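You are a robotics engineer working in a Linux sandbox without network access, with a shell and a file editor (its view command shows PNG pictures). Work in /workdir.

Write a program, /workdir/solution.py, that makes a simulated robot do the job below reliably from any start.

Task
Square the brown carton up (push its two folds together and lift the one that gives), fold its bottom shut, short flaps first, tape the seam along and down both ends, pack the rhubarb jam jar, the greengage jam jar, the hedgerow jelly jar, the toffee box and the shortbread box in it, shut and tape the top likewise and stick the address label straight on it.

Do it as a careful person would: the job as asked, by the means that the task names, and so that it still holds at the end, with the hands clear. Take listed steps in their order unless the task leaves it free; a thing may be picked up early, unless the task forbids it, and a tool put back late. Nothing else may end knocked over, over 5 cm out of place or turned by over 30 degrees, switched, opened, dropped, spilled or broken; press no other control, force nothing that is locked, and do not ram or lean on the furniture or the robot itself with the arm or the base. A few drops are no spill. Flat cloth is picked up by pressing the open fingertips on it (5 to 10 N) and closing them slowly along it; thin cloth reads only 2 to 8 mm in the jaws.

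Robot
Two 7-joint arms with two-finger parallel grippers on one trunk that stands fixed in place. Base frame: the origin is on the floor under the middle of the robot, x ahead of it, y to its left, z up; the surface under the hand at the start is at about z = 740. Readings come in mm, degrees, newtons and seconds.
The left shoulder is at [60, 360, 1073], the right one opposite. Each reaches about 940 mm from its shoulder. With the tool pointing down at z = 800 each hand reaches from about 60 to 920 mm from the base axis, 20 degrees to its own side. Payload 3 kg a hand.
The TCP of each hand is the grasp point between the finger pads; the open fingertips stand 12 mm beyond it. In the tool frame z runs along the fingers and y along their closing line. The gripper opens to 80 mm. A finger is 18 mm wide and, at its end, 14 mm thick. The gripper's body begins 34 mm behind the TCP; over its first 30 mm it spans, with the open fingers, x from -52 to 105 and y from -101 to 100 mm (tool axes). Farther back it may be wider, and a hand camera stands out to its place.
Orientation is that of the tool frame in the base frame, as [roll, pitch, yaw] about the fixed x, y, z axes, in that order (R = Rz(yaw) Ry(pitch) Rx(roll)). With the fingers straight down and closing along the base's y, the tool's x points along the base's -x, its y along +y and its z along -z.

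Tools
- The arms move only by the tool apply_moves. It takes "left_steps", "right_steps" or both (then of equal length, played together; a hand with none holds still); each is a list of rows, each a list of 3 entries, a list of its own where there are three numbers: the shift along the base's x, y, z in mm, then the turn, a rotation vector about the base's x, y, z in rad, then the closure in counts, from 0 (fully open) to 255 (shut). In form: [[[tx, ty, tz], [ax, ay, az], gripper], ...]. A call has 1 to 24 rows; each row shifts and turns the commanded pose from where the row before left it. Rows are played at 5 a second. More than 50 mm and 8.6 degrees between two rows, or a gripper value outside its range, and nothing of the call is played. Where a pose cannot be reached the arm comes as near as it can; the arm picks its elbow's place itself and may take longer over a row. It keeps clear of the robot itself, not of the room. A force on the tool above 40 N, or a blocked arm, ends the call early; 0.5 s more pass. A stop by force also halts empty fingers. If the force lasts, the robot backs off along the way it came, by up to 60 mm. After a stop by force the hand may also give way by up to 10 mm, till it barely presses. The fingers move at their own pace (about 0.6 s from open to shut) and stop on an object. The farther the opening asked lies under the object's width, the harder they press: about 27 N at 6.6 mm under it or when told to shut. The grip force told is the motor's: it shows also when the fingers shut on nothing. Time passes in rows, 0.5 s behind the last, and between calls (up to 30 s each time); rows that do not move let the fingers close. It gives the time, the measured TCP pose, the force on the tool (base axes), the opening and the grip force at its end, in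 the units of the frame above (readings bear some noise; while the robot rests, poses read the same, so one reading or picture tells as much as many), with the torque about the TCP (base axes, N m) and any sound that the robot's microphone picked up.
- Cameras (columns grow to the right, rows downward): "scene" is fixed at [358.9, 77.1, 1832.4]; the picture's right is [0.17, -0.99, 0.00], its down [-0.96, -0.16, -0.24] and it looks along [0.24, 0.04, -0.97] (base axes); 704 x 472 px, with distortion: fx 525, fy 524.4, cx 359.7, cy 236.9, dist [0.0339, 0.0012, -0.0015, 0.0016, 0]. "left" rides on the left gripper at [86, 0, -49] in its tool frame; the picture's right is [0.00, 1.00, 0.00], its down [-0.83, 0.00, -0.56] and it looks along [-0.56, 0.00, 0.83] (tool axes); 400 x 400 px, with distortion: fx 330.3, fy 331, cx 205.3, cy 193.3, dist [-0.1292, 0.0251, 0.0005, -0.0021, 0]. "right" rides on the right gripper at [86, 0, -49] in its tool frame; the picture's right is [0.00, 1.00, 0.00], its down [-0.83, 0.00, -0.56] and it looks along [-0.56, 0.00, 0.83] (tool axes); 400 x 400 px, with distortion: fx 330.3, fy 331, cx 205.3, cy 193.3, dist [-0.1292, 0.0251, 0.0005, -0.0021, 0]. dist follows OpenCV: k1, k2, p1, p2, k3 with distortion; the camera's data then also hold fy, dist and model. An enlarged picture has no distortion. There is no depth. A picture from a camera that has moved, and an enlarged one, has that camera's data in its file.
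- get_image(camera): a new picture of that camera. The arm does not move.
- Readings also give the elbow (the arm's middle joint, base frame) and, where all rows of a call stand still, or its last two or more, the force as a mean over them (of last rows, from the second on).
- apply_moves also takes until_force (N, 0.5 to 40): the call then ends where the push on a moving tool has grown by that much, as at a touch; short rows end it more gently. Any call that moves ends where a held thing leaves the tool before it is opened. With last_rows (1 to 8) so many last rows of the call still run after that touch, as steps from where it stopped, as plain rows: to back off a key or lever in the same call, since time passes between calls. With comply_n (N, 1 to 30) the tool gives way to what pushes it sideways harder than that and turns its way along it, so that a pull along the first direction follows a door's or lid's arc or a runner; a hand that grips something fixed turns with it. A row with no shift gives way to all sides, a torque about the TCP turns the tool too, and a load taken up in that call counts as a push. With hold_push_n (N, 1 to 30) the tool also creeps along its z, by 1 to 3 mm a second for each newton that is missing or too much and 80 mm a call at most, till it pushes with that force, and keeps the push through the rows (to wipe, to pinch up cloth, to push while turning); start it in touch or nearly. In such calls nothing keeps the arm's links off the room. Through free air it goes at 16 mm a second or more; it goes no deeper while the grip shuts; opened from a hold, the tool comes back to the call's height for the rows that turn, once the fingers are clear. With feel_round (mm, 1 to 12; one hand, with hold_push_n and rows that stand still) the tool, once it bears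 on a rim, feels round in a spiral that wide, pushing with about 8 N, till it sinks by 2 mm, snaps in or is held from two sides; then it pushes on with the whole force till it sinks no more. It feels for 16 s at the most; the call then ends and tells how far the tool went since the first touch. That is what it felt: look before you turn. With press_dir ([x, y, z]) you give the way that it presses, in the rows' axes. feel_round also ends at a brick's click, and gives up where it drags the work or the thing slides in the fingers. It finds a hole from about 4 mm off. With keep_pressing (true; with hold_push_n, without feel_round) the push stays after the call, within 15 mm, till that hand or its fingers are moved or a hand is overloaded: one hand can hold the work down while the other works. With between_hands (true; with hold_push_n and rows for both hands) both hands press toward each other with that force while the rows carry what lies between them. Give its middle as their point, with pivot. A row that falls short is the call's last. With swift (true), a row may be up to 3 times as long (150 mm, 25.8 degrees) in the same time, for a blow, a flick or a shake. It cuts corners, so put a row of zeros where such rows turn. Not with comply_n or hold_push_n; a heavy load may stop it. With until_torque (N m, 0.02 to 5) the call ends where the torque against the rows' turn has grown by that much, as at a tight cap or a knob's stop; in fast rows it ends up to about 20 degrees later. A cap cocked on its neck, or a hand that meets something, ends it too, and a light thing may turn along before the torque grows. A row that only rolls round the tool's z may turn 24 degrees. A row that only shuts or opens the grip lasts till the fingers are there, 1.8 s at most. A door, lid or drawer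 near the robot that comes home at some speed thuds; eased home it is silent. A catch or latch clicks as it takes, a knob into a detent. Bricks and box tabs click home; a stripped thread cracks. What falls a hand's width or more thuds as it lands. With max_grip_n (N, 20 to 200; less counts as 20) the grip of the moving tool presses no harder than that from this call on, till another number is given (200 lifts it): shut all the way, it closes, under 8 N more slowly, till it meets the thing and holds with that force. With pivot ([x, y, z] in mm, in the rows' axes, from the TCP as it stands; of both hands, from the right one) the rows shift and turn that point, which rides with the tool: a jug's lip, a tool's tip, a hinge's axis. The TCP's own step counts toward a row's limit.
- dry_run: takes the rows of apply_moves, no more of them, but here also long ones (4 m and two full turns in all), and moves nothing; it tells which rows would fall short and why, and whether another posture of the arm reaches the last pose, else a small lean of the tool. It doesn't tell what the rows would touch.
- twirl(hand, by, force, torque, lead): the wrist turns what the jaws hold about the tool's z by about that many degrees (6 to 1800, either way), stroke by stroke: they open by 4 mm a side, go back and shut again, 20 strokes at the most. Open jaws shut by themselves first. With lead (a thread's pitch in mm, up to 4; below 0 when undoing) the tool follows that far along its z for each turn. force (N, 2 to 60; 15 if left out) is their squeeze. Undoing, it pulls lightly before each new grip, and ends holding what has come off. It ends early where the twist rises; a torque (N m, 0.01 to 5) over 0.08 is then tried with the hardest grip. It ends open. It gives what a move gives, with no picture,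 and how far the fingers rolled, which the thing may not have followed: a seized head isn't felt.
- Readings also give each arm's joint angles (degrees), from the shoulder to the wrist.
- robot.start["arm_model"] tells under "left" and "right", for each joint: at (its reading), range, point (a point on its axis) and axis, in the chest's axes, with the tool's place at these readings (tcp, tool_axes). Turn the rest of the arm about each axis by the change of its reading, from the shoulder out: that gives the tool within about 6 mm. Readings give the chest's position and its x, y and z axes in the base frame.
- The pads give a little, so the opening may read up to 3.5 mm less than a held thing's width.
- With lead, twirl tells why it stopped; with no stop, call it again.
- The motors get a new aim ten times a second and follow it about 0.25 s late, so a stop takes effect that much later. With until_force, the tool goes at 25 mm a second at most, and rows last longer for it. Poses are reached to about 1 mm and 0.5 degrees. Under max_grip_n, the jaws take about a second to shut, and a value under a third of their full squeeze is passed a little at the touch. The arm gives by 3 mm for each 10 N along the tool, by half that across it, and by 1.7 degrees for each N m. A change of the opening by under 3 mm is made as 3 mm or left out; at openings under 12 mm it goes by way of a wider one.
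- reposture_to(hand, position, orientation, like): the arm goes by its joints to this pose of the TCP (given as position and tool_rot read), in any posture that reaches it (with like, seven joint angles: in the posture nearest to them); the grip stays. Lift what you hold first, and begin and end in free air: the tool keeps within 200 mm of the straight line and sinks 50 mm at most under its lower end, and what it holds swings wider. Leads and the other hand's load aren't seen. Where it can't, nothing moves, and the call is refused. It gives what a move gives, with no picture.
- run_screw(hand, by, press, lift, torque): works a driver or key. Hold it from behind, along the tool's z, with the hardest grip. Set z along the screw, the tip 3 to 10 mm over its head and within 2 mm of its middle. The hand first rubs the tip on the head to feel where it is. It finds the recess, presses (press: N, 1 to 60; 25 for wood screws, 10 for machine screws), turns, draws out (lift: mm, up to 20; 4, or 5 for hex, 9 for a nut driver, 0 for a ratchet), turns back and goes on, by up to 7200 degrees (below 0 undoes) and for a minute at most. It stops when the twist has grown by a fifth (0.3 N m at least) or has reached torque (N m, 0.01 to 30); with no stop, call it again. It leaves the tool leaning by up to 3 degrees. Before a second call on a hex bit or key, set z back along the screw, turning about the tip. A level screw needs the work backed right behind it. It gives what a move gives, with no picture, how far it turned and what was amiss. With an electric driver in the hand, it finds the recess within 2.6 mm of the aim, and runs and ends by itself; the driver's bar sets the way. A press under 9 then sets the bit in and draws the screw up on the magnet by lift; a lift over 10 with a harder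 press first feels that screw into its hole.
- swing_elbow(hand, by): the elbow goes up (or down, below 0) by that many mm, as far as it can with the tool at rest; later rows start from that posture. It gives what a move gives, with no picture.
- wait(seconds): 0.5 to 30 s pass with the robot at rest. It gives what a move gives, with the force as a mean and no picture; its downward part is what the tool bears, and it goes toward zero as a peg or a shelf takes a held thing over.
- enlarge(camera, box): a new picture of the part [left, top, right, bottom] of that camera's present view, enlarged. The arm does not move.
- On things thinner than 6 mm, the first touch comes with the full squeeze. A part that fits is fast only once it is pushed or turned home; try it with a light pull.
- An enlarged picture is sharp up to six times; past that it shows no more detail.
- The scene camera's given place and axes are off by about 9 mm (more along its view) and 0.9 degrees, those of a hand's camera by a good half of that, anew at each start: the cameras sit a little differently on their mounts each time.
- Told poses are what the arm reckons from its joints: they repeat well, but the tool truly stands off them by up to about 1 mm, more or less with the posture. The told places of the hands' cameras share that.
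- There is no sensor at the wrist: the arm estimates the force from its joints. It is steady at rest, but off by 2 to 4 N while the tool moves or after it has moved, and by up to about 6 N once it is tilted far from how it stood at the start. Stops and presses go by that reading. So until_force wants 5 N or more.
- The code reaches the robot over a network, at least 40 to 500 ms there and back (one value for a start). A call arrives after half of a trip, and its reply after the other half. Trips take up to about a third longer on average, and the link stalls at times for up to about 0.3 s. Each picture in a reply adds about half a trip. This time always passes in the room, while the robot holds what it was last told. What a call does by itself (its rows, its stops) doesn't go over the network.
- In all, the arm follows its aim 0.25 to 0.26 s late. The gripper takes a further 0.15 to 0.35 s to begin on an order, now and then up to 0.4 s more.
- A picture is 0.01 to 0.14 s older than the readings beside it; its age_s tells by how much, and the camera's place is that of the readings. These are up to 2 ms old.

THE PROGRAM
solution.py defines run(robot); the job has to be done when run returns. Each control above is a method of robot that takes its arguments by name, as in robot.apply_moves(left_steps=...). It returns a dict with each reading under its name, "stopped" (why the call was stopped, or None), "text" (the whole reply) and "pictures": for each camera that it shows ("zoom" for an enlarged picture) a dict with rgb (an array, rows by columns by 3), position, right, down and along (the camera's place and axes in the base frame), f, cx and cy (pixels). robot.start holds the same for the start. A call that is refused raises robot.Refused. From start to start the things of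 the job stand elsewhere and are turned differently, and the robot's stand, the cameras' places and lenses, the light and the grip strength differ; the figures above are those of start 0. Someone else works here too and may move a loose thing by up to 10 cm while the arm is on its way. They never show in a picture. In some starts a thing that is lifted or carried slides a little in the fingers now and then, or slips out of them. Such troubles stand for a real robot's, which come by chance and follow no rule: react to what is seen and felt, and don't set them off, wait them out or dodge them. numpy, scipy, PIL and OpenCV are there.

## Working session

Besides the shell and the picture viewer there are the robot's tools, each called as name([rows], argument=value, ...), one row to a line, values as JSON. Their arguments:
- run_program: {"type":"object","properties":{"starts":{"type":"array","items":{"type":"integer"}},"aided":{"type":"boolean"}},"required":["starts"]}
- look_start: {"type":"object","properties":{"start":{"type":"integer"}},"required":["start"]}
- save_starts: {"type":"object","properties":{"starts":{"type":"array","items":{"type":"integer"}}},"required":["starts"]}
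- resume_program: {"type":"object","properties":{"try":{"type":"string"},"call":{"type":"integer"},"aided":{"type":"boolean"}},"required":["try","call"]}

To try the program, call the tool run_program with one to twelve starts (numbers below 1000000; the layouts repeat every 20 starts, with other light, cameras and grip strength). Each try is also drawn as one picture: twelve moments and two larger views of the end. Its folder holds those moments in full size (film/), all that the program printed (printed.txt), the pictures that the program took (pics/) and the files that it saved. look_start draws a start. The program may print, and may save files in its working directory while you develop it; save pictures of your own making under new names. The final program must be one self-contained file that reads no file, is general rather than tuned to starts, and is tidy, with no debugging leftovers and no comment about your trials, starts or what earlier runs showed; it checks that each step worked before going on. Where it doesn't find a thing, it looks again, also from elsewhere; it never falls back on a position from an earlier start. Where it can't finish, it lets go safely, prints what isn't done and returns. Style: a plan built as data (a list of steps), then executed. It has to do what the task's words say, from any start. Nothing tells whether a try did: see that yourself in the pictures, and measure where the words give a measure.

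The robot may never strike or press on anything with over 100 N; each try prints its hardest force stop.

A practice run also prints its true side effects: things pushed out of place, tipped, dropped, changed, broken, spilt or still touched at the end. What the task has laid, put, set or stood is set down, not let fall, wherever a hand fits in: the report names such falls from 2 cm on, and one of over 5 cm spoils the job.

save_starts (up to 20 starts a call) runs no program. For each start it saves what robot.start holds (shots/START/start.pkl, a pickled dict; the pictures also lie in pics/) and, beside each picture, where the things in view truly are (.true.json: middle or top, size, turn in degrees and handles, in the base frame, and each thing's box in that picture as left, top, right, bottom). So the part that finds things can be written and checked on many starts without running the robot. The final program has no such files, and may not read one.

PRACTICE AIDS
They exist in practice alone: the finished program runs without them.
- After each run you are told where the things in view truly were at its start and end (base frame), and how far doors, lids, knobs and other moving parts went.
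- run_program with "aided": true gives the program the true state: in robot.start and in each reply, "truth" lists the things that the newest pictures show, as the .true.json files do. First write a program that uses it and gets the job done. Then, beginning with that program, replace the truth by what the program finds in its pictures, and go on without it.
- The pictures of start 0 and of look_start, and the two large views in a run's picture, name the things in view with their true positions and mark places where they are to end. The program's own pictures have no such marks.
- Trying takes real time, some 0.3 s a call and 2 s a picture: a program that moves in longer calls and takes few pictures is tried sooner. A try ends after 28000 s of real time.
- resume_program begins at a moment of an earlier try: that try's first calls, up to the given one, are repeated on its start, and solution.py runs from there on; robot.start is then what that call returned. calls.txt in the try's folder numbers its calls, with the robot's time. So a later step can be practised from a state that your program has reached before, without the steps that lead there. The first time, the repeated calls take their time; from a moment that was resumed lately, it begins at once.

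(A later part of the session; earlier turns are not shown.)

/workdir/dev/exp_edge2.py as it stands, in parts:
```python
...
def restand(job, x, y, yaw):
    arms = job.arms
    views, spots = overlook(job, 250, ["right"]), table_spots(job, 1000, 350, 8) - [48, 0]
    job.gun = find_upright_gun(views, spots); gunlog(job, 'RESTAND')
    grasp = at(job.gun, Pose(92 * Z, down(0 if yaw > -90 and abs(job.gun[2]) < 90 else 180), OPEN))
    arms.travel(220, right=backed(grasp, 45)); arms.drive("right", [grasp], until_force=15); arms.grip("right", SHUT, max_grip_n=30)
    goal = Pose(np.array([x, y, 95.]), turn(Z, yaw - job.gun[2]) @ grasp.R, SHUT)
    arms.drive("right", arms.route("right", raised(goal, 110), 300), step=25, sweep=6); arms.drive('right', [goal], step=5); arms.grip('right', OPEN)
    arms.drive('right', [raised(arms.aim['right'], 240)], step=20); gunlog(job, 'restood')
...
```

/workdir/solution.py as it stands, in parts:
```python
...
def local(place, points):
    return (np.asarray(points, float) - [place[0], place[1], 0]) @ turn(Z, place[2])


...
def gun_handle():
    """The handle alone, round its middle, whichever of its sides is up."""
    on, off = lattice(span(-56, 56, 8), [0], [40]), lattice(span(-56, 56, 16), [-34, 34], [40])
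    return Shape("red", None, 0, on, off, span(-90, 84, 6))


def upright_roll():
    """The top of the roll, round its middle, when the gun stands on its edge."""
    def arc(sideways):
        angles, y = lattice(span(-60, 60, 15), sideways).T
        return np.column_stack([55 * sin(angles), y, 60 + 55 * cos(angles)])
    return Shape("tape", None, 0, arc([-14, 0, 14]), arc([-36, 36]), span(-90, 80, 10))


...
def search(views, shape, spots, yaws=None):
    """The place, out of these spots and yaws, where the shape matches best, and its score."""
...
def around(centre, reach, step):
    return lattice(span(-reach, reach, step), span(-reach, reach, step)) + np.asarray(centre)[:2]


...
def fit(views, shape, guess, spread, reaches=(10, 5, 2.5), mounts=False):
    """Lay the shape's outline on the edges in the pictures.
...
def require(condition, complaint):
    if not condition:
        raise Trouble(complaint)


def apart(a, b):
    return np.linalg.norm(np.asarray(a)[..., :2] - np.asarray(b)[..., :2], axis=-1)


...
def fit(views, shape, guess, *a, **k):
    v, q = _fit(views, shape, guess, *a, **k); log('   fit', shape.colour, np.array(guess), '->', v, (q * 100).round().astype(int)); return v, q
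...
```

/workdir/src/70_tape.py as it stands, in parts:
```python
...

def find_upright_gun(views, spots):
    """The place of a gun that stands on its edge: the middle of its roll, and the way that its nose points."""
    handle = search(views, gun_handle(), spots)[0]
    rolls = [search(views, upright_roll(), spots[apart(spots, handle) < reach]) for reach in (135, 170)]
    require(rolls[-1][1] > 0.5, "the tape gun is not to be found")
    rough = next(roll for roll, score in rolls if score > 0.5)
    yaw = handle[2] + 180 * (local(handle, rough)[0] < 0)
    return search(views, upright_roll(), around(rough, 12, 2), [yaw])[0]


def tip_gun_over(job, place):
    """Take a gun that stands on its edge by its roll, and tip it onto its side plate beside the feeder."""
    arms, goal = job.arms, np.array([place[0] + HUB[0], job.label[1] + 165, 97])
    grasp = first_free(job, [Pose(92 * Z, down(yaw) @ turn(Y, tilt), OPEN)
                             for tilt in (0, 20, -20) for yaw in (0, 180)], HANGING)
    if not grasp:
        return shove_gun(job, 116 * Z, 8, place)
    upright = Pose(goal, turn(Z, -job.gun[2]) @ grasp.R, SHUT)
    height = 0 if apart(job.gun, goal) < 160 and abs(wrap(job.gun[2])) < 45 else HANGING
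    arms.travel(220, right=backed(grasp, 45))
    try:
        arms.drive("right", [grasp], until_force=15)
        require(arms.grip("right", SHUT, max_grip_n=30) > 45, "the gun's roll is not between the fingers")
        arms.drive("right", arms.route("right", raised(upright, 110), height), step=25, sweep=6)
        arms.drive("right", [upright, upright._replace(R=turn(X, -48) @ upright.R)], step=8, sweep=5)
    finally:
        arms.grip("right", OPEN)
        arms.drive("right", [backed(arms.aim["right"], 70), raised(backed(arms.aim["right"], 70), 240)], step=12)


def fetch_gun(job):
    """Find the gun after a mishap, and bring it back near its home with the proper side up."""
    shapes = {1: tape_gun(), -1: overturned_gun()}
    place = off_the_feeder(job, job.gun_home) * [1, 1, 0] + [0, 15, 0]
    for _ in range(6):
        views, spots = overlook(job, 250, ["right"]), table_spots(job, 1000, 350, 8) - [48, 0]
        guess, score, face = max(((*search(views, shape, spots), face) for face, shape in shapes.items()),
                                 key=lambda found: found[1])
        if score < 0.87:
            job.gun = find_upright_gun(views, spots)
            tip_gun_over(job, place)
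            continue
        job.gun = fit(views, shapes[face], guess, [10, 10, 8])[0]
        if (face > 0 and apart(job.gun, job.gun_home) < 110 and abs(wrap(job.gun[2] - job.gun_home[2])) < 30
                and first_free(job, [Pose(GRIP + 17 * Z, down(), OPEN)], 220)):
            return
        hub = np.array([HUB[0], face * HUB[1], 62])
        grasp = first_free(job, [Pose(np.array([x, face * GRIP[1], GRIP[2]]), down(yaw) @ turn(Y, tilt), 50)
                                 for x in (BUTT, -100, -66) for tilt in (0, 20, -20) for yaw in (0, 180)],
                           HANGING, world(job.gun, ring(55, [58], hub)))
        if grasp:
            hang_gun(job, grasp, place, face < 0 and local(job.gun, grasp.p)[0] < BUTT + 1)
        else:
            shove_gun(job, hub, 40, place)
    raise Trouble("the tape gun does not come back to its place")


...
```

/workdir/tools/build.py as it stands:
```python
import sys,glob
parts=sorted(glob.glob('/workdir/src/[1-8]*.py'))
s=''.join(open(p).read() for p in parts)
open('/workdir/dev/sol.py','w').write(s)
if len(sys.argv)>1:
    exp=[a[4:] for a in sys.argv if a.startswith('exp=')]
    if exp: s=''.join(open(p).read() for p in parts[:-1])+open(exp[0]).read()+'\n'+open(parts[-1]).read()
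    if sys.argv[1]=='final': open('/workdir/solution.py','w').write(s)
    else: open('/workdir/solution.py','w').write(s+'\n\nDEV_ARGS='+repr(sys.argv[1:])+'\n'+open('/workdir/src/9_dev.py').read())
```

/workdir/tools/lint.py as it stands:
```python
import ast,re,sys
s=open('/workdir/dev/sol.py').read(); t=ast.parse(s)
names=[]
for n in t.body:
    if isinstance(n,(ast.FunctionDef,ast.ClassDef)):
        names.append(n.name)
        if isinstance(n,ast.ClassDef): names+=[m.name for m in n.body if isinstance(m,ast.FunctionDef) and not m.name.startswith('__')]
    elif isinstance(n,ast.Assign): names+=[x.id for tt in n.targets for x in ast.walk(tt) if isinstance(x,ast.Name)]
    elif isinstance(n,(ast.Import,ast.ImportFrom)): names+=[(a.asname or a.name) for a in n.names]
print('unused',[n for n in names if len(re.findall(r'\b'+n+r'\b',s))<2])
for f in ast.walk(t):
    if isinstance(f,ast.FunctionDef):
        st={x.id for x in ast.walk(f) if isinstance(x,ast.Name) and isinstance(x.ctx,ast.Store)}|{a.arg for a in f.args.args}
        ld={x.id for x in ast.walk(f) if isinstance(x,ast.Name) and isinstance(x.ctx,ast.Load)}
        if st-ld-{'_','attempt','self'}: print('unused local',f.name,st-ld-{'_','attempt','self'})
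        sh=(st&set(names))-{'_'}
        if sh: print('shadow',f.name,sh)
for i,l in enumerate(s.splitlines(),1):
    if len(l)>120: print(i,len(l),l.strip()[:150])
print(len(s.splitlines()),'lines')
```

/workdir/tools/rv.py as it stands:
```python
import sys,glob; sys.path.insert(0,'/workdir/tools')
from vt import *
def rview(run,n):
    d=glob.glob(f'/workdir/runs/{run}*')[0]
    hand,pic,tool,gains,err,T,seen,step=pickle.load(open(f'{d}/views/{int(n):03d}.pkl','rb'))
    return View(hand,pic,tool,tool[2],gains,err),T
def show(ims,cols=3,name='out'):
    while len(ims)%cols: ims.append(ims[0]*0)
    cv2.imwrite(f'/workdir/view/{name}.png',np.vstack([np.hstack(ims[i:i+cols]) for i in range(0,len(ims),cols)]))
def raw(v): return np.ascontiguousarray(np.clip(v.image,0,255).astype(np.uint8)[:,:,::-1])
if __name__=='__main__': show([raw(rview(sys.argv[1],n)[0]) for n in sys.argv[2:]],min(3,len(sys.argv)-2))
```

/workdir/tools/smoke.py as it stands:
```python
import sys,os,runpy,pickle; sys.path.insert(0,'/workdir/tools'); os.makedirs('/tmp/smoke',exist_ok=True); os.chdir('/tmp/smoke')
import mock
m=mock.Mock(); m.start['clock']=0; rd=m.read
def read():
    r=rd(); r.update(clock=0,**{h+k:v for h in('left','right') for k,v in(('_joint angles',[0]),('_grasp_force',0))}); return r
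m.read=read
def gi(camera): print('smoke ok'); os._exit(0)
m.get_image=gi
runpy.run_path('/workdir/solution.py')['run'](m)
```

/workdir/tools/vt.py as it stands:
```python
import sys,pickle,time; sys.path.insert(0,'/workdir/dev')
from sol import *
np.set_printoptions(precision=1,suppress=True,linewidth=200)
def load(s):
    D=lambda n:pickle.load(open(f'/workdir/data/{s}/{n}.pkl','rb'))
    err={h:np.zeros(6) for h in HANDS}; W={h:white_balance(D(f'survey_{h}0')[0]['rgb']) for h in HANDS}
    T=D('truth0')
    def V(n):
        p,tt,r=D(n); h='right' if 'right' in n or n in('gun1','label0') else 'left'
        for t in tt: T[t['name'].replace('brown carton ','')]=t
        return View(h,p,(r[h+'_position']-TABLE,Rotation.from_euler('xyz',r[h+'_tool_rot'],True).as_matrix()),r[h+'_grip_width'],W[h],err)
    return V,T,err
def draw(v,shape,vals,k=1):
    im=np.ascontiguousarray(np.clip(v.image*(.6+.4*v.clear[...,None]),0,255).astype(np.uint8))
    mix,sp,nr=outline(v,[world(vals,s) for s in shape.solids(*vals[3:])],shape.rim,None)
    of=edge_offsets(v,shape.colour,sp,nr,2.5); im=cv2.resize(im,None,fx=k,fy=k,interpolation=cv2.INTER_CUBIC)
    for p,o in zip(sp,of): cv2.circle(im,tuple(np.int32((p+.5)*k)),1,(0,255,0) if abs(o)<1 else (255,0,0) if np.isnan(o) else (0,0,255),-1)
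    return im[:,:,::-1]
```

```bash
cat /tmp/a.txt /tmp/b.txt | awk '{print $5,$7,$9,$11,$12,"tilt",int($15)==0?int($14):"", $16}' | sort -k7,7n -k1,1n | uniq | paste - - -
```

```text
1.00 0.69 1.00 0.32 0.38 tilt 0 29.0	1.00 0.69 1.00 0.41 0.41 tilt 0 29.0	1.00 0.72 1.00 0.00 0.00 tilt 0 29.0
1.00 0.72 1.00 0.24 0.26 tilt 0 29.0	1.00 0.72 1.00 0.26 0.26 tilt 0 29.0	1.00 0.72 1.00 0.37 0.37 tilt 0 29.0
1.00 0.72 1.00 0.41 0.41 tilt 0 29.0	1.00 0.75 1.00 0.04 0.04 tilt 0 29.0	1.00 0.75 1.00 0.13 0.13 tilt 0 29.0
1.00 0.75 1.00 0.26 0.26 tilt 0 29.0	1.00 0.75 1.00 0.34 0.34 tilt 0 29.0	1.00 0.75 1.00 0.37 0.37 tilt 0 29.0
1.00 0.75 1.00 0.45 0.45 tilt 0 29.0	1.00 0.76 1.00 0.00 0.00 tilt 0 29.0	1.00 0.76 1.00 0.00 0.02 tilt 0 29.0
1.00 0.76 1.00 0.02 0.02 tilt 0 29.0	1.00 0.76 1.00 0.02 0.04 tilt 0 29.0	1.00 0.76 1.00 0.04 0.04 tilt 0 29.0
1.00 0.76 1.00 0.09 0.09 tilt 0 29.0	1.00 0.76 1.00 0.13 0.13 tilt 0 29.0	1.00 0.76 1.00 0.15 0.15 tilt 0 29.0
1.00 0.76 1.00 0.20 0.20 tilt 0 29.0	1.00 0.76 1.00 0.31 0.31 tilt 0 29.0	1.00 0.76 1.00 0.41 0.41 tilt 0 29.0
1.00 0.76 1.00 0.47 0.47 tilt 0 29.0	1.00 0.79 1.00 0.00 0.00 tilt 0 29.0	1.00 0.79 1.00 0.17 0.17 tilt 0 29.0
1.00 0.75 1.00 0.00 0.00 tilt 1 29.0	1.00 0.75 1.00 0.00 0.00 tilt 3 36.0	0.32 0.44 0.60 0.82 0.82 tilt 67 -4.0
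0.32 0.44 0.62 0.75 0.75 tilt 67 -4.0	0.32 0.50 0.62 0.80 0.80 tilt 67 -4.0	0.19 0.31 0.40 0.07 0.07 tilt 90 296.0
0.19 0.31 0.47 0.04 0.04 tilt 90 296.0	0.23 0.38 0.47 0.33 0.33 tilt 90 329.0	0.33 0.54 0.81 0.22 0.22 tilt 90 87.0
0.34 0.54 0.81 0.26 0.26 tilt 90 87.0	0.39 0.62 0.87 0.67 0.67 tilt 90 41.0	0.45 0.62 0.93 0.74 0.74 tilt 90 41.0
0.45 0.62 1.00 0.72 0.72 tilt 90 49.0	0.45 0.62 1.00 0.80 0.80 tilt 90 49.0	0.45 0.62 1.00 0.83 0.83 tilt 90 49.0
0.47 0.62 1.00 0.78 0.98 tilt 90 46.0	0.47 0.62 1.00 0.85 0.85 tilt 90 49.0	0.48 0.62 1.00 0.80 0.85 tilt 90 45.0
0.48 0.62 1.00 0.89 0.89 tilt 90 51.0	0.48 0.75 1.00 0.93 0.93 tilt 90 49.0	0.49 0.72 1.00 0.85 0.85 tilt 90 46.0
0.52 0.82 1.00 0.81 0.81 tilt 90 46.0	0.56 0.91 1.00 0.80 0.80 tilt 90 46.0	1.00 0.72 1.00 0.42 0.47 tilt 90 139.0
0.45 1.00 0.93 0.28 0.31 tilt 174 27.0	0.45 1.00 1.00 0.35 0.35 tilt 174 34.0	0.48 1.00 1.00 0.09 0.09 tilt 174 34.0
0.42 0.72 0.87 0.00 0.11 tilt 176 27.0	0.42 0.72 0.87 0.00 0.13 tilt 176 27.0	0.44 0.97 0.93 0.00 0.00 tilt 176 27.0
0.44 1.00 0.93 0.00 0.00 tilt 176 27.0	0.45 1.00 0.97 0.00 0.00 tilt 176 27.0	0.45 1.00 1.00 0.00 0.00 tilt 176 27.0
0.50 0.97 0.87 0.30 0.30 tilt 176 27.0	0.47 1.00 1.00 0.00 0.00 tilt 180 29.0	0.48 1.00 0.93 0.09 0.09 tilt 180 29.0
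```

```bash
cd /workdir && grep -h "0.72 handle 0.87" /tmp/b.txt; rm -f view/out.png; python3 tools/rv.py 094_start115 $(ls runs/094_start115/views | tail -2 | cut -c1-3)
```

```text
094_start115 [228, 230] flat 0.42 over 0.72 handle 0.87 roll 0.00 0.11 tilt 176 z 27.0
094_start115 [232, 234] flat 0.42 over 0.72 handle 0.87 roll 0.00 0.11 tilt 176 z 27.0
094_start115 [236, 238] flat 0.42 over 0.72 handle 0.87 roll 0.00 0.11 tilt 176 z 27.0
094_start115 [240, 242] flat 0.42 over 0.72 handle 0.87 roll 0.00 0.13 tilt 176 z 27.0
```

View /workdir/view/out.png

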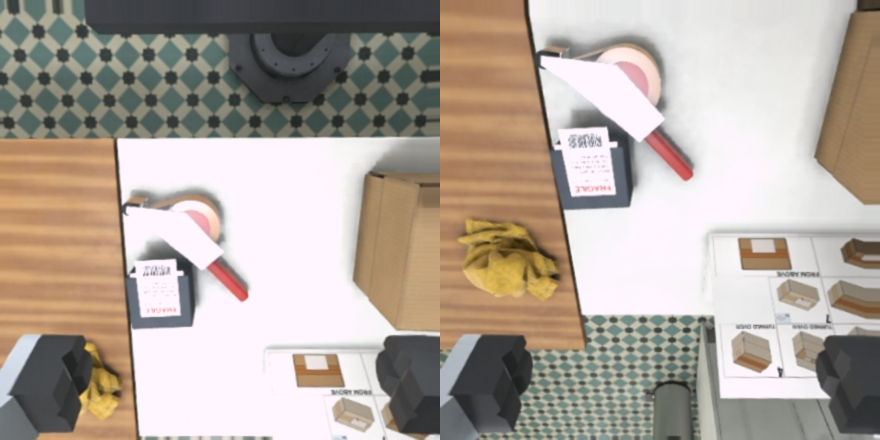

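```bash
cd /workdir && python3 - <<'E'
import sys; sys.path.insert(0,'tools')
from ed import *
s=open('src/70_tape.py').read()
a=s.index('def find_upright_gun'); b=s.index('def tip_gun_over')
s=s[:a]+'''def upright_gun(views, spots):
    """If the gun stands on its edge, the middle of its roll and the way that its nose points; else None."""
    handle = search(views, gun_handle(), spots)[0]
    for reach in (135, 170):
        roll, score = search(views, upright_roll(), spots[apart(spots, handle) < reach])
        if score > 0.56:
            yaw = handle[2] + 180 * (local(handle, roll)[0] < 0)
            return search(views, upright_roll(), around(roll, 12, 2), [yaw])[0]


'''+s[b:]
old=s[s.index('        if score < 0.87:'):s.index('        job.gun = fit(views, shapes[face]')]
s=s.replace(old,'''        upright = upright_gun(views, spots) if score < 0.95 else None
        if upright is not None:
            job.gun = upright
            tip_gun_over(job, place)
            continue
        require(score > 0.65, "the tape gun is not to be found")
''')
open('src/70_tape.py','w').write(s)
E
sed -i 's/find_upright_gun/upright_gun/' dev/exp_edge2.py; sed -n '/^def shove_gun/,/^def take_gun/p' src/70_tape.py; python3 tools/build.py final; python3 tools/lint.py | grep -v shadow; python3 -u tools/smoke.py 3; cp solution.py dev/final_0732.py
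```

```text
def shove_gun(job, spot, opening, place):
    """Set the fingertips on the gun at a spot in its frame, and draw it a stretch toward the place."""
    arms, way = job.arms, unit((place - job.gun) * [1, 1, 0]) * np.clip(apart(place, job.gun), 50, 120)
    start = first_free(job, [Pose(spot, down(yaw) @ turn(Y, tilt), opening)
                             for tilt in (0, 12, -12, 20, -20) for yaw in span(0, 345, 15)], 220)
    require(start, "the tape gun lies where it cannot be taken")
    arms.travel(220, right=backed(start, 40))
    arms.drive("right", [start], step=4, rest=2)
    arms.drive("right", [moved(start, way)], step=10)
    arms.drive("right", [raised(arms.aim["right"], 220)], step=20)


def upright_gun(views, spots):
    """If the gun stands on its edge, the middle of its roll and the way that its nose points; else None."""
    handle = search(views, gun_handle(), spots)[0]
    for reach in (135, 170):
        roll, score = search(views, upright_roll(), spots[apart(spots, handle) < reach])
        if score > 0.56:
            yaw = handle[2] + 180 * (local(handle, roll)[0] < 0)
            return search(views, upright_roll(), around(roll, 12, 2), [yaw])[0]


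def tip_gun_over(job, place):
    """Take a gun that stands on its edge by its roll, and tip it onto its side plate beside the feeder."""
    arms, goal = job.arms, np.array([place[0] + HUB[0], job.label[1] + 165, 97])
    grasp = first_free(job, [Pose(92 * Z, down(yaw) @ turn(Y, tilt), OPEN)
                             for tilt in (0, 20, -20) for yaw in (0, 180)], HANGING)
    if not grasp:
        return shove_gun(job, 116 * Z, 8, place)
    upright = Pose(goal, turn(Z, -job.gun[2]) @ grasp.R, SHUT)
    height = 0 if apart(job.gun, goal) < 160 and abs(wrap(job.gun[2])) < 45 else HANGING
    arms.travel(220, right=backed(grasp, 45))
    try:
        arms.drive("right", [grasp], until_force=15)
        require(arms.grip("right", SHUT, max_grip_n=30) > 45, "the gun's roll is not between the fingers")
        arms.drive("right", arms.route("right", raised(upright, 110), height), step=25, sweep=6)
        arms.drive("right", [upright, upright._replace(R=turn(X, -48) @ upright.R)], step=8, sweep=5)
    finally:
        arms.grip("right", OPEN)
        arms.drive("right", [backed(arms.aim["right"], 70), raised(backed(arms.aim["right"], 70), 240)], step=12)


def fetch_gun(job):
    """Find the gun after a mishap, and bring it back near its home with the proper side up."""
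    shapes = {1: tape_gun(), -1: overturned_gun()}
    place = off_the_feeder(job, job.gun_home) * [1, 1, 0] + [0, 15, 0]
    for _ in range(6):
        views, spots = overlook(job, 250, ["right"]), table_spots(job, 1000, 350, 8) - [48, 0]
        guess, score, face = max(((*search(views, shape, spots), face) for face, shape in shapes.items()),
                                 key=lambda found: found[1])
        upright = upright_gun(views, spots) if score < 0.95 else None
        if upright is not None:
            job.gun = upright
            tip_gun_over(job, place)
            continue
        require(score > 0.65, "the tape gun is not to be found")
        job.gun = fit(views, shapes[face], guess, [10, 10, 8])[0]
        if (face > 0 and apart(job.gun, job.gun_home) < 110 and abs(wrap(job.gun[2] - job.gun_home[2])) < 30
                and first_free(job, [Pose(GRIP + 17 * Z, down(), OPEN)], 220)):
            return
        hub = np.array([HUB[0], face * HUB[1], 62])
        grasp = first_free(job, [Pose(np.array([x, face * GRIP[1], GRIP[2]]), down(yaw) @ turn(Y, tilt), 50)
                                 for x in (BUTT, -100, -66) for tilt in (0, 20, -20) for yaw in (0, 180)],
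                           HANGING, world(job.gun, ring(55, [58], hub)))
        if grasp:
            hang_gun(job, grasp, place, face < 0 and local(job.gun, grasp.p)[0] < BUTT + 1)
        else:
            shove_gun(job, hub, 40, place)
    raise Trouble("the tape gun does not come back to its place")


def take_gun(job):
unused []
2016 lines
smoke ok
```

run_program(starts=[116,117,118,119,120,121,122,123,124,125,126,127])

```text
start 116: the program ran to its end; ended at 1131 s after 470 calls; force stops 0; side effects: none; picture: runs/099_start116/film.png
truly, at the start (base frame, mm): brown carton middle [528.0, 175.0, 742.0], turned -71.0 degrees; rhubarb jam jar middle [676.0, 401.0, 771.0], turned 171.0 degrees; brown carton inside top [486.0, 161.0, 823.0], turned -71.0 degrees; greengage jam jar middle [504.0, 500.0, 771.0], turned 163.0 degrees; hedgerow jelly jar middle [784.0, 129.0, 771.0], turned 26.0 degrees; toffee box middle [542.0, 388.0, 770.0], turned -152.0 degrees; shortbread box middle [637.0, 486.0, 767.0], turned 8.0 degrees; address label middle [699.0, -378.0, 815.0], turned -90.0 degrees; brown carton back bottom flap middle [493.0, -6.0, 751.0], turned to 0.0 degrees (shut 90.0, open 0.0); brown carton back wall middle [579.0, 23.0, 751.0], turned to 178.0 degrees (shut 90.0, open 0.0); brown carton back top flap middle [666.0, 52.0, 751.0], turned to 0.0 degrees (shut 90.0, open 0.0); brown carton front bottom flap middle [442.0, 146.0, 742.0], turned to 0.0 degrees (shut 90.0, open 0.0); red tape gun middle [698.0, -216.0, 769.0], turned -4.0 degrees; brown carton left bottom flap middle [434.0, 180.0, 748.0], turned to 0.0 degrees (shut 90.0, open 0.0); brown carton left wall middle [517.0, 208.0, 748.0], turned to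 2.0 degrees (shut 90.0, open 0.0); brown carton front top flap middle [615.0, 204.0, 742.0], turned to 0.0 degrees (shut 90.0, open 0.0)
truly, at the end (base frame, mm): brown carton middle [548.0, 181.0, 792.0], turned 0.0 degrees; address label middle [542.0, 62.0, 845.0], turned -89.0 degrees; brown carton front top flap middle [548.0, 140.0, 843.0], turned to 90.2 degrees (shut 90.0, open 0.0); brown carton left top flap middle [474.0, 100.0, 839.0], turned to 90.0 degrees (shut 90.0, open 0.0); label feeder middle [725.0, -378.0, 777.0], turned -90.0 degrees; brown carton left wall middle [434.0, 98.0, 792.0], turned to 88.5 degrees (shut 90.0, open 0.0); brown carton right top flap middle [627.0, 99.0, 839.0], turned to 90.0 degrees (shut 90.0, open 0.0); brown carton back top flap middle [553.0, 58.0, 843.0], turned to 90.2 degrees (shut 90.0, open 0.0)
truly, parts that move: brown carton back bottom flap turns from 90 (shut) to 0 (open) degrees: 0 at the start, -0.3 to 90.3 on the way, 90 at the end; brown carton back wall turns from 90 (shut) to 0 (open) degrees: 178 at the start, 49.2 to 178 on the way, 91.5 at the end; brown carton back top flap turns from 90 (shut) to 0 (open) degrees: 0 at the start, -139.8 to 90.3 on the way, 90.2 at the end; brown carton front bottom flap turns from 90 (shut) to 0 (open) degrees: 0 at the start, 0 to 90.3 on the way, 90 at the end; brown carton left bottom flap turns from 90 (shut) to 0 (open) degrees: 0 at the start, 0 to 141.3 on the way, 89.7 at the end; brown carton left wall turns from 90 (shut) to 0 (open) degrees: 2 at the start, 2 to 130.8 on the way, 88.5 at the end; brown carton front top flap turns from 90 (shut) to 0 (open) degrees: 0 at the start, -139 to 90.3 on the way, 90.2 at the end; brown carton left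 top flap turns from 90 (shut) to 0 (open) degrees: 0 at the start, -25.4 to 107.5 on the way, 90 at the end
The carton is packed, taped and labelled.

start 117: the program ran to its end; ended at 1307 s after 483 calls; force stops 0; side effects: none; picture: runs/099_start117/film.png
truly, at the start (base frame, mm): rhubarb jam jar middle [479.0, 484.0, 771.0], turned 157.0 degrees; brown carton inside top [553.0, 251.0, 823.0], turned -109.0 degrees; greengage jam jar middle [429.0, 261.0, 771.0], turned -37.0 degrees; hedgerow jelly jar middle [372.0, 496.0, 771.0], turned 126.0 degrees; toffee box middle [684.0, 483.0, 770.0], turned 179.0 degrees; shortbread box middle [603.0, 439.0, 767.0], turned 78.0 degrees; address label middle [546.0, -329.0, 815.0], turned -90.0 degrees; brown carton back wall middle [543.0, 85.0, 751.0], turned to 178.0 degrees (shut 90.0, open 0.0); brown carton back top flap middle [629.0, 55.0, 751.0], turned to 0.0 degrees (shut 90.0, open 0.0); brown carton right bottom flap middle [448.0, 81.0, 745.0], turned to -0.0 degrees (shut 90.0, open 0.0); brown carton back bottom flap middle [456.0, 115.0, 751.0], turned to 0.0 degrees (shut 90.0, open 0.0); red tape gun middle [578.0, -157.0, 769.0], turned 5.0 degrees; brown carton left bottom flap middle [524.0, 298.0, 748.0], turned to 0.0 degrees (shut 90.0, open 0.0); brown carton front bottom flap middle [509.0, 266.0, 742.0], turned to 0.0 degrees (shut 90.0, open 0.0); brown carton front top flap middle [681.0, 206.0, 742.0], turned to 0.0 degrees (shut 90.0, open 0.0); carton leaflet middle [867.0, 10.0, 873.0], turned -92.0 degrees
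truly, at the end (base frame, mm): brown carton middle [534.0, 218.0, 792.0], turned -1.0 degrees; address label middle [535.0, 97.0, 845.0], turned -91.0 degrees; brown carton front top flap middle [533.0, 177.0, 843.0], turned to 90.2 degrees (shut 90.0, open 0.0); label feeder middle [572.0, -329.0, 777.0], turned -90.0 degrees; brown carton left top flap middle [459.0, 138.0, 839.0], turned to 89.9 degrees (shut 90.0, open 0.0); brown carton left wall middle [418.0, 138.0, 792.0], turned to 88.2 degrees (shut 90.0, open 0.0); brown carton right top flap middle [611.0, 133.0, 839.0], turned to 89.9 degrees (shut 90.0, open 0.0); brown carton back top flap middle [537.0, 95.0, 843.0], turned to 90.2 degrees (shut 90.0, open 0.0); red tape gun middle [581.0, -158.0, 769.0], turned 5.0 degrees
truly, parts that move: brown carton back wall turns from 90 (shut) to 0 (open) degrees: 178 at the start, 49.7 to 178 on the way, 91.8 at the end; brown carton back top flap turns from 90 (shut) to 0 (open) degrees: 0 at the start, -139.3 to 90.3 on the way, 90.2 at the end; brown carton right bottom flap turns from 90 (shut) to 0 (open) degrees: -0 at the start, -0 to 143 on the way, 89.7 at the end; brown carton back bottom flap turns from 90 (shut) to 0 (open) degrees: 0 at the start, -0.3 to 90.3 on the way, 90 at the end; brown carton left bottom flap turns from 90 (shut) to 0 (open) degrees: 0 at the start, 0 to 142.9 on the way, 89.7 at the end; brown carton front bottom flap turns from 90 (shut) to 0 (open) degrees: 0 at the start, 0 to 90.3 on the way, 90 at the end; brown carton front top flap turns from 90 (shut) to 0 (open) degrees: 0 at the start, -138.6 to 90.3 on the way, 90.2 at the end; brown carton left wall turns from 90 (shut) to 0 (open) degrees: 2 at the start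, 2 to 130.3 on the way, 88.2 at the end
The carton is packed, taped and labelled.

start 118: the program ran to its end; ended at 1259 s after 468 calls; force stops 0; side effects: none; picture: runs/099_start118/film.png
truly, at the start (base frame, mm): brown carton middle [597.0, 102.0, 742.0], turned -89.0 degrees; rhubarb jam jar middle [719.0, 316.0, 771.0], turned -86.0 degrees; brown carton inside top [553.0, 101.0, 823.0], turned -89.0 degrees; greengage jam jar middle [453.0, 387.0, 771.0], turned 148.0 degrees; hedgerow jelly jar middle [467.0, 267.0, 771.0], turned -29.0 degrees; toffee box middle [641.0, 449.0, 770.0], turned 153.0 degrees; shortbread box middle [615.0, 327.0, 767.0], turned -106.0 degrees; address label middle [616.0, -424.0, 815.0], turned -91.0 degrees; brown carton back top flap middle [691.0, -56.0, 751.0], turned to 0.0 degrees (shut 90.0, open 0.0); brown carton back wall middle [600.0, -58.0, 751.0], turned to 178.0 degrees (shut 90.0, open 0.0); brown carton right top flap middle [688.0, -91.0, 745.0], turned to -0.0 degrees (shut 90.0, open 0.0); brown carton right wall middle [601.0, -93.0, 745.0], turned to 2.0 degrees (shut 90.0, open 0.0); brown carton back bottom flap middle [509.0, -59.0, 751.0], turned to 0.0 degrees (shut 90.0, open 0.0); brown carton front top flap middle [689.0, 104.0, 742.0], turned to 0.0 degrees (shut 90.0, open 0.0); carton leaflet middle [896.0, 43.0, 873.0], turned -94.0 degrees; brown carton right bottom flap middle [513.0, -94.0, 745.0], turned to -0.0 degrees (shut 90.0, open 0.0)
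truly, at the end (base frame, mm): brown carton middle [546.0, 185.0, 792.0], turned -2.0 degrees; address label middle [548.0, 63.0, 845.0], turned -91.0 degrees; brown carton front top flap middle [545.0, 144.0, 843.0], turned to 90.2 degrees (shut 90.0, open 0.0); label feeder middle [642.0, -424.0, 777.0], turned -91.0 degrees; brown carton left top flap middle [470.0, 106.0, 839.0], turned to 90.0 degrees (shut 90.0, open 0.0); red tape gun middle [602.0, -267.0, 769.0], turned 7.0 degrees; brown carton left wall middle [429.0, 107.0, 792.0], turned to 88.4 degrees (shut 90.0, open 0.0); brown carton right top flap middle [622.0, 99.0, 839.0], turned to 90.0 degrees (shut 90.0, open 0.0); brown carton back top flap middle [546.0, 61.0, 843.0], turned to 90.2 degrees (shut 90.0, open 0.0)
truly, parts that move: brown carton back top flap turns from 90 (shut) to 0 (open) degrees: 0 at the start, -139.6 to 90.3 on the way, 90.2 at the end; brown carton back wall turns from 90 (shut) to 0 (open) degrees: 178 at the start, 49.3 to 178 on the way, 91.6 at the end; brown carton right top flap turns from 90 (shut) to 0 (open) degrees: -0 at the start, -25.6 to 107.6 on the way, 90 at the end; brown carton right wall turns from 90 (shut) to 0 (open) degrees: 2 at the start, 2 to 130.7 on the way, 88.4 at the end; brown carton back bottom flap turns from 90 (shut) to 0 (open) degrees: 0 at the start, -0.2 to 90.3 on the way, 90 at the end; brown carton front top flap turns from 90 (shut) to 0 (open) degrees: 0 at the start, -139 to 90.3 on the way, 90.2 at the end; brown carton right bottom flap turns from 90 (shut) to 0 (open) degrees: -0 at the start, -0 to 142.4 on the way, 89.7 at the end; brown carton left wall turns from 90 (shut) to 0 (open) degrees: 2 at the start,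 2 to 130.7 on the way, 88.4 at the end
The carton is packed, taped and labelled.

start 119: the program ran to its end; ended at 1278 s after 524 calls; force stops 1, the hardest at 40 N; side effects: none; picture: runs/099_start119/film.png
truly, at the start (base frame, mm): brown carton middle [389.0, 151.0, 742.0], turned -79.0 degrees; rhubarb jam jar middle [396.0, 443.0, 771.0], turned 96.0 degrees; brown carton inside top [345.0, 142.0, 823.0], turned -79.0 degrees; greengage jam jar middle [508.0, 444.0, 771.0], turned 95.0 degrees; hedgerow jelly jar middle [483.0, 334.0, 771.0], turned 42.0 degrees; toffee box middle [588.0, 106.0, 770.0], turned 25.0 degrees; shortbread box middle [612.0, 369.0, 767.0], turned -88.0 degrees; address label middle [636.0, -374.0, 815.0], turned -92.0 degrees; brown carton back top flap middle [509.0, 11.0, 751.0], turned to 0.0 degrees (shut 90.0, open 0.0); brown carton back wall middle [419.0, -6.0, 751.0], turned to 178.0 degrees (shut 90.0, open 0.0); brown carton front top flap middle [479.0, 168.0, 742.0], turned to 0.0 degrees (shut 90.0, open 0.0); brown carton back bottom flap middle [329.0, -24.0, 751.0], turned to 0.0 degrees (shut 90.0, open 0.0); brown carton left top flap middle [468.0, 202.0, 748.0], turned to 0.0 degrees (shut 90.0, open 0.0); brown carton left wall middle [382.0, 185.0, 748.0], turned to 2.0 degrees (shut 90.0, open 0.0); red tape gun middle [512.0, -208.0, 769.0], turned -6.0 degrees; brown carton front bottom flap middle [299.0, 133.0, 742.0], turned to 0.0 degrees (shut 90.0, open 0.0)
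truly, at the end (base frame, mm): brown carton middle [497.0, 187.0, 792.0], turned -1.0 degrees; address label middle [498.0, 68.0, 845.0], turned -90.0 degrees; brown carton front top flap middle [497.0, 146.0, 843.0], turned to 90.2 degrees (shut 90.0, open 0.0); label feeder middle [662.0, -375.0, 777.0], turned -92.0 degrees; red tape gun middle [514.0, -213.0, 769.0], turned -7.0 degrees; brown carton left top flap middle [422.0, 106.0, 839.0], turned to 90.0 degrees (shut 90.0, open 0.0); brown carton right top flap middle [574.0, 103.0, 839.0], turned to 90.0 degrees (shut 90.0, open 0.0); brown carton back top flap middle [500.0, 64.0, 843.0], turned to 90.3 degrees (shut 90.0, open 0.0); brown carton left wall middle [381.0, 106.0, 792.0], turned to 88.6 degrees (shut 90.0, open 0.0)
truly, parts that move: brown carton back top flap turns from 90 (shut) to 0 (open) degrees: 0 at the start, -138.9 to 90.3 on the way, 90.3 at the end; brown carton back wall turns from 90 (shut) to 0 (open) degrees: 178 at the start, 49.1 to 178 on the way, 91.4 at the end; brown carton front top flap turns from 90 (shut) to 0 (open) degrees: 0 at the start, -139.3 to 90.3 on the way, 90.2 at the end; brown carton back bottom flap turns from 90 (shut) to 0 (open) degrees: 0 at the start, -0.1 to 90.3 on the way, 90 at the end; brown carton left top flap turns from 90 (shut) to 0 (open) degrees: 0 at the start, -25.2 to 107.6 on the way, 90 at the end; brown carton left wall turns from 90 (shut) to 0 (open) degrees: 2 at the start, 2 to 130.9 on the way, 88.6 at the end; brown carton front bottom flap turns from 90 (shut) to 0 (open) degrees: 0 at the start, 0 to 90.3 on the way, 90 at the end; brown carton left bottom flap turns from 90 (shut) to 0 (open) degrees: 0 at the start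, 0 to 142.2 on the way, 89.7 at the end
square the carton up: stopped in row 10 (left hand): the force on the tool passed its limit at 40 N (the readings are from after the stop)
square the carton up: the carton is not as it should be
The carton is packed, taped and labelled.

start 120: the program ran to its end; ended at 1157 s after 473 calls; force stops 0; side effects: none; picture: runs/099_start120/film.png
truly, at the start (base frame, mm): rhubarb jam jar middle [629.0, 390.0, 771.0], turned -165.0 degrees; brown carton inside top [533.0, 103.0, 823.0], turned -75.0 degrees; greengage jam jar middle [727.0, 374.0, 771.0], turned -154.0 degrees; hedgerow jelly jar middle [596.0, 306.0, 771.0], turned 161.0 degrees; toffee box middle [701.0, 473.0, 770.0], turned -24.0 degrees; shortbread box middle [837.0, 418.0, 767.0], turned 154.0 degrees; address label middle [735.0, -370.0, 815.0], turned -90.0 degrees; brown carton back wall middle [617.0, -40.0, 751.0], turned to 178.0 degrees (shut 90.0, open 0.0); red tape gun middle [688.0, -203.0, 769.0], turned -2.0 degrees; brown carton back bottom flap middle [529.0, -63.0, 751.0], turned to 0.0 degrees (shut 90.0, open 0.0); brown carton back top flap middle [705.0, -16.0, 751.0], turned to 0.0 degrees (shut 90.0, open 0.0); brown carton front bottom flap middle [488.0, 91.0, 742.0], turned to 0.0 degrees (shut 90.0, open 0.0); label feeder middle [761.0, -370.0, 777.0], turned -90.0 degrees; brown carton left wall middle [567.0, 149.0, 748.0], turned to 2.0 degrees (shut 90.0, open 0.0); brown carton front top flap middle [664.0, 138.0, 742.0], turned to 0.0 degrees (shut 90.0, open 0.0); brown carton left bottom flap middle [482.0, 126.0, 748.0], turned to 0.0 degrees (shut 90.0, open 0.0)
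truly, at the end (base frame, mm): brown carton middle [562.0, 184.0, 792.0], turned -1.0 degrees; address label middle [564.0, 65.0, 845.0], turned -90.0 degrees; brown carton front top flap middle [562.0, 143.0, 843.0], turned to 90.2 degrees (shut 90.0, open 0.0); brown carton left top flap middle [487.0, 104.0, 839.0], turned to 90.0 degrees (shut 90.0, open 0.0); brown carton left wall middle [447.0, 103.0, 792.0], turned to 88.2 degrees (shut 90.0, open 0.0); brown carton right top flap middle [640.0, 100.0, 839.0], turned to 90.0 degrees (shut 90.0, open 0.0); brown carton back top flap middle [566.0, 61.0, 843.0], turned to 90.3 degrees (shut 90.0, open 0.0)
truly, parts that move: brown carton back wall turns from 90 (shut) to 0 (open) degrees: 178 at the start, 49.2 to 178 on the way, 91.8 at the end; brown carton back bottom flap turns from 90 (shut) to 0 (open) degrees: 0 at the start, -0.1 to 90.3 on the way, 90 at the end; brown carton back top flap turns from 90 (shut) to 0 (open) degrees: 0 at the start, -137.9 to 90.3 on the way, 90.3 at the end; brown carton front bottom flap turns from 90 (shut) to 0 (open) degrees: 0 at the start, 0 to 90.3 on the way, 90 at the end; brown carton left wall turns from 90 (shut) to 0 (open) degrees: 2 at the start, 2 to 130.8 on the way, 88.2 at the end; brown carton front top flap turns from 90 (shut) to 0 (open) degrees: 0 at the start, -138.2 to 90.3 on the way, 90.2 at the end; brown carton left bottom flap turns from 90 (shut) to 0 (open) degrees: 0 at the start, 0 to 144.8 on the way, 89.7 at the end; brown carton left top flap turns from 90 (shut) to 0 (open) degrees: 0 at the start, -25.4 to 110.7 on the way, 90 at the end
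pack the greengage jam jar: stopped in row 4 (left hand): the held thing left the tool
The carton is packed, taped and labelled.

start 121: the program ran to its end; ended at 1286 s after 601 calls; force stops 4, the hardest at 44 N; side effects: none; picture: runs/099_start121/film.png
truly, at the start (base frame, mm): brown carton middle [640.0, 162.0, 742.0], turned -90.0 degrees; rhubarb jam jar middle [594.0, 357.0, 771.0], turned -98.0 degrees; brown carton inside top [596.0, 162.0, 823.0], turned -90.0 degrees; greengage jam jar middle [315.0, 459.0, 771.0], turned 161.0 degrees; hedgerow jelly jar middle [414.0, 37.0, 771.0], turned 115.0 degrees; toffee box middle [432.0, 256.0, 770.0], turned 162.0 degrees; shortbread box middle [735.0, 351.0, 767.0], turned 132.0 degrees; address label middle [569.0, -377.0, 815.0], turned -90.0 degrees; brown carton back bottom flap middle [550.0, 1.0, 751.0], turned to 0.0 degrees (shut 90.0, open 0.0); brown carton back wall middle [641.0, 2.0, 751.0], turned to 178.0 degrees (shut 90.0, open 0.0); brown carton left bottom flap middle [552.0, 196.0, 748.0], turned to 0.0 degrees (shut 90.0, open 0.0); red tape gun middle [544.0, -187.0, 769.0], turned 17.0 degrees; brown carton front bottom flap middle [549.0, 161.0, 742.0], turned to 0.0 degrees (shut 90.0, open 0.0); brown carton back top flap middle [733.0, 3.0, 751.0], turned to 0.0 degrees (shut 90.0, open 0.0); brown carton left wall middle [640.0, 197.0, 748.0], turned to 2.0 degrees (shut 90.0, open 0.0); carton leaflet middle [882.0, 63.0, 873.0], turned -93.0 degrees
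truly, at the end (base frame, mm): brown carton middle [545.0, 186.0, 792.0], turned -3.0 degrees; address label middle [532.0, 68.0, 845.0], turned -91.0 degrees; label feeder middle [595.0, -377.0, 777.0], turned -90.0 degrees; brown carton front top flap middle [543.0, 145.0, 843.0], turned to 90.2 degrees (shut 90.0, open 0.0); brown carton left top flap middle [467.0, 109.0, 839.0], turned to 89.9 degrees (shut 90.0, open 0.0); red tape gun middle [553.0, -192.0, 769.0], turned 18.0 degrees; brown carton left wall middle [426.0, 110.0, 792.0], turned to 88.5 degrees (shut 90.0, open 0.0); brown carton right top flap middle [619.0, 99.0, 839.0], turned to 89.9 degrees (shut 90.0, open 0.0); brown carton back top flap middle [543.0, 63.0, 843.0], turned to 90.2 degrees (shut 90.0, open 0.0)
truly, parts that move: brown carton back bottom flap turns from 90 (shut) to 0 (open) degrees: 0 at the start, -0.2 to 90.3 on the way, 90 at the end; brown carton back wall turns from 90 (shut) to 0 (open) degrees: 178 at the start, 49.4 to 178 on the way, 91.5 at the end; brown carton left bottom flap turns from 90 (shut) to 0 (open) degrees: 0 at the start, 0 to 142.2 on the way, 89.7 at the end; brown carton front bottom flap turns from 90 (shut) to 0 (open) degrees: 0 at the start, 0 to 90.3 on the way, 90 at the end; brown carton back top flap turns from 90 (shut) to 0 (open) degrees: 0 at the start, -139.1 to 90.3 on the way, 90.2 at the end; brown carton left wall turns from 90 (shut) to 0 (open) degrees: 2 at the start, 2 to 130.6 on the way, 88.5 at the end; brown carton left top flap turns from 90 (shut) to 0 (open) degrees: 0 at the start, -25.1 to 107.3 on the way, 89.9 at the end; brown carton front top flap turns from 90 (shut) to 0 (open) degrees: 0 at the start,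 -138.8 to 90.3 on the way, 90.2 at the end
slide the carton to the work spot: the carton is not as it should be
square the carton up: stopped in row 6 (left hand): the force on the tool changed by as much as was asked
square the carton up: stopped in row 6 (left hand): the force on the tool changed by as much as was asked
square the carton up: stopped in row 6 (left hand): the force on the tool changed by as much as was asked
square the carton up: stopped in row 6 (left hand): the force on the tool changed by as much as was asked
square the carton up: stopped in row 6 (left hand): the force on the tool changed by as much as was asked
lay the label on: the label clings to a finger
The carton is packed, taped and labelled.

start 122: the program ran to its end; ended at 864 s after 376 calls; force stops 0; side effects: parcel gun on the floor; picture: runs/099_start122/film.png
truly, at the start (base frame, mm): brown carton middle [595.0, -5.0, 742.0], turned -90.0 degrees; rhubarb jam jar middle [456.0, 200.0, 771.0], turned -66.0 degrees; brown carton inside top [550.0, -5.0, 823.0], turned -90.0 degrees; greengage jam jar middle [794.0, 251.0, 771.0], turned 114.0 degrees; hedgerow jelly jar middle [548.0, 253.0, 771.0], turned -152.0 degrees; toffee box middle [800.0, 90.0, 770.0], turned 20.0 degrees; shortbread box middle [628.0, 288.0, 767.0], turned 106.0 degrees; address label middle [685.0, -520.0, 815.0], turned -90.0 degrees; brown carton back wall middle [595.0, -165.0, 751.0], turned to 178.0 degrees (shut 90.0, open 0.0); brown carton back bottom flap middle [504.0, -165.0, 751.0], turned to 0.0 degrees (shut 90.0, open 0.0); red tape gun middle [619.0, -373.0, 769.0], turned 5.0 degrees; brown carton back top flap middle [686.0, -165.0, 751.0], turned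 to 0.0 degrees (shut 90.0, open 0.0); brown carton left bottom flap middle [508.0, 30.0, 748.0], turned to 0.0 degrees (shut 90.0, open 0.0); brown carton left wall middle [595.0, 30.0, 748.0], turned to 2.0 degrees (shut 90.0, open 0.0); brown carton front bottom flap middle [504.0, -5.0, 742.0], turned to 0.0 degrees (shut 90.0, open 0.0); brown carton front top flap middle [686.0, -5.0, 742.0], turned to 0.0 degrees (shut 90.0, open 0.0)
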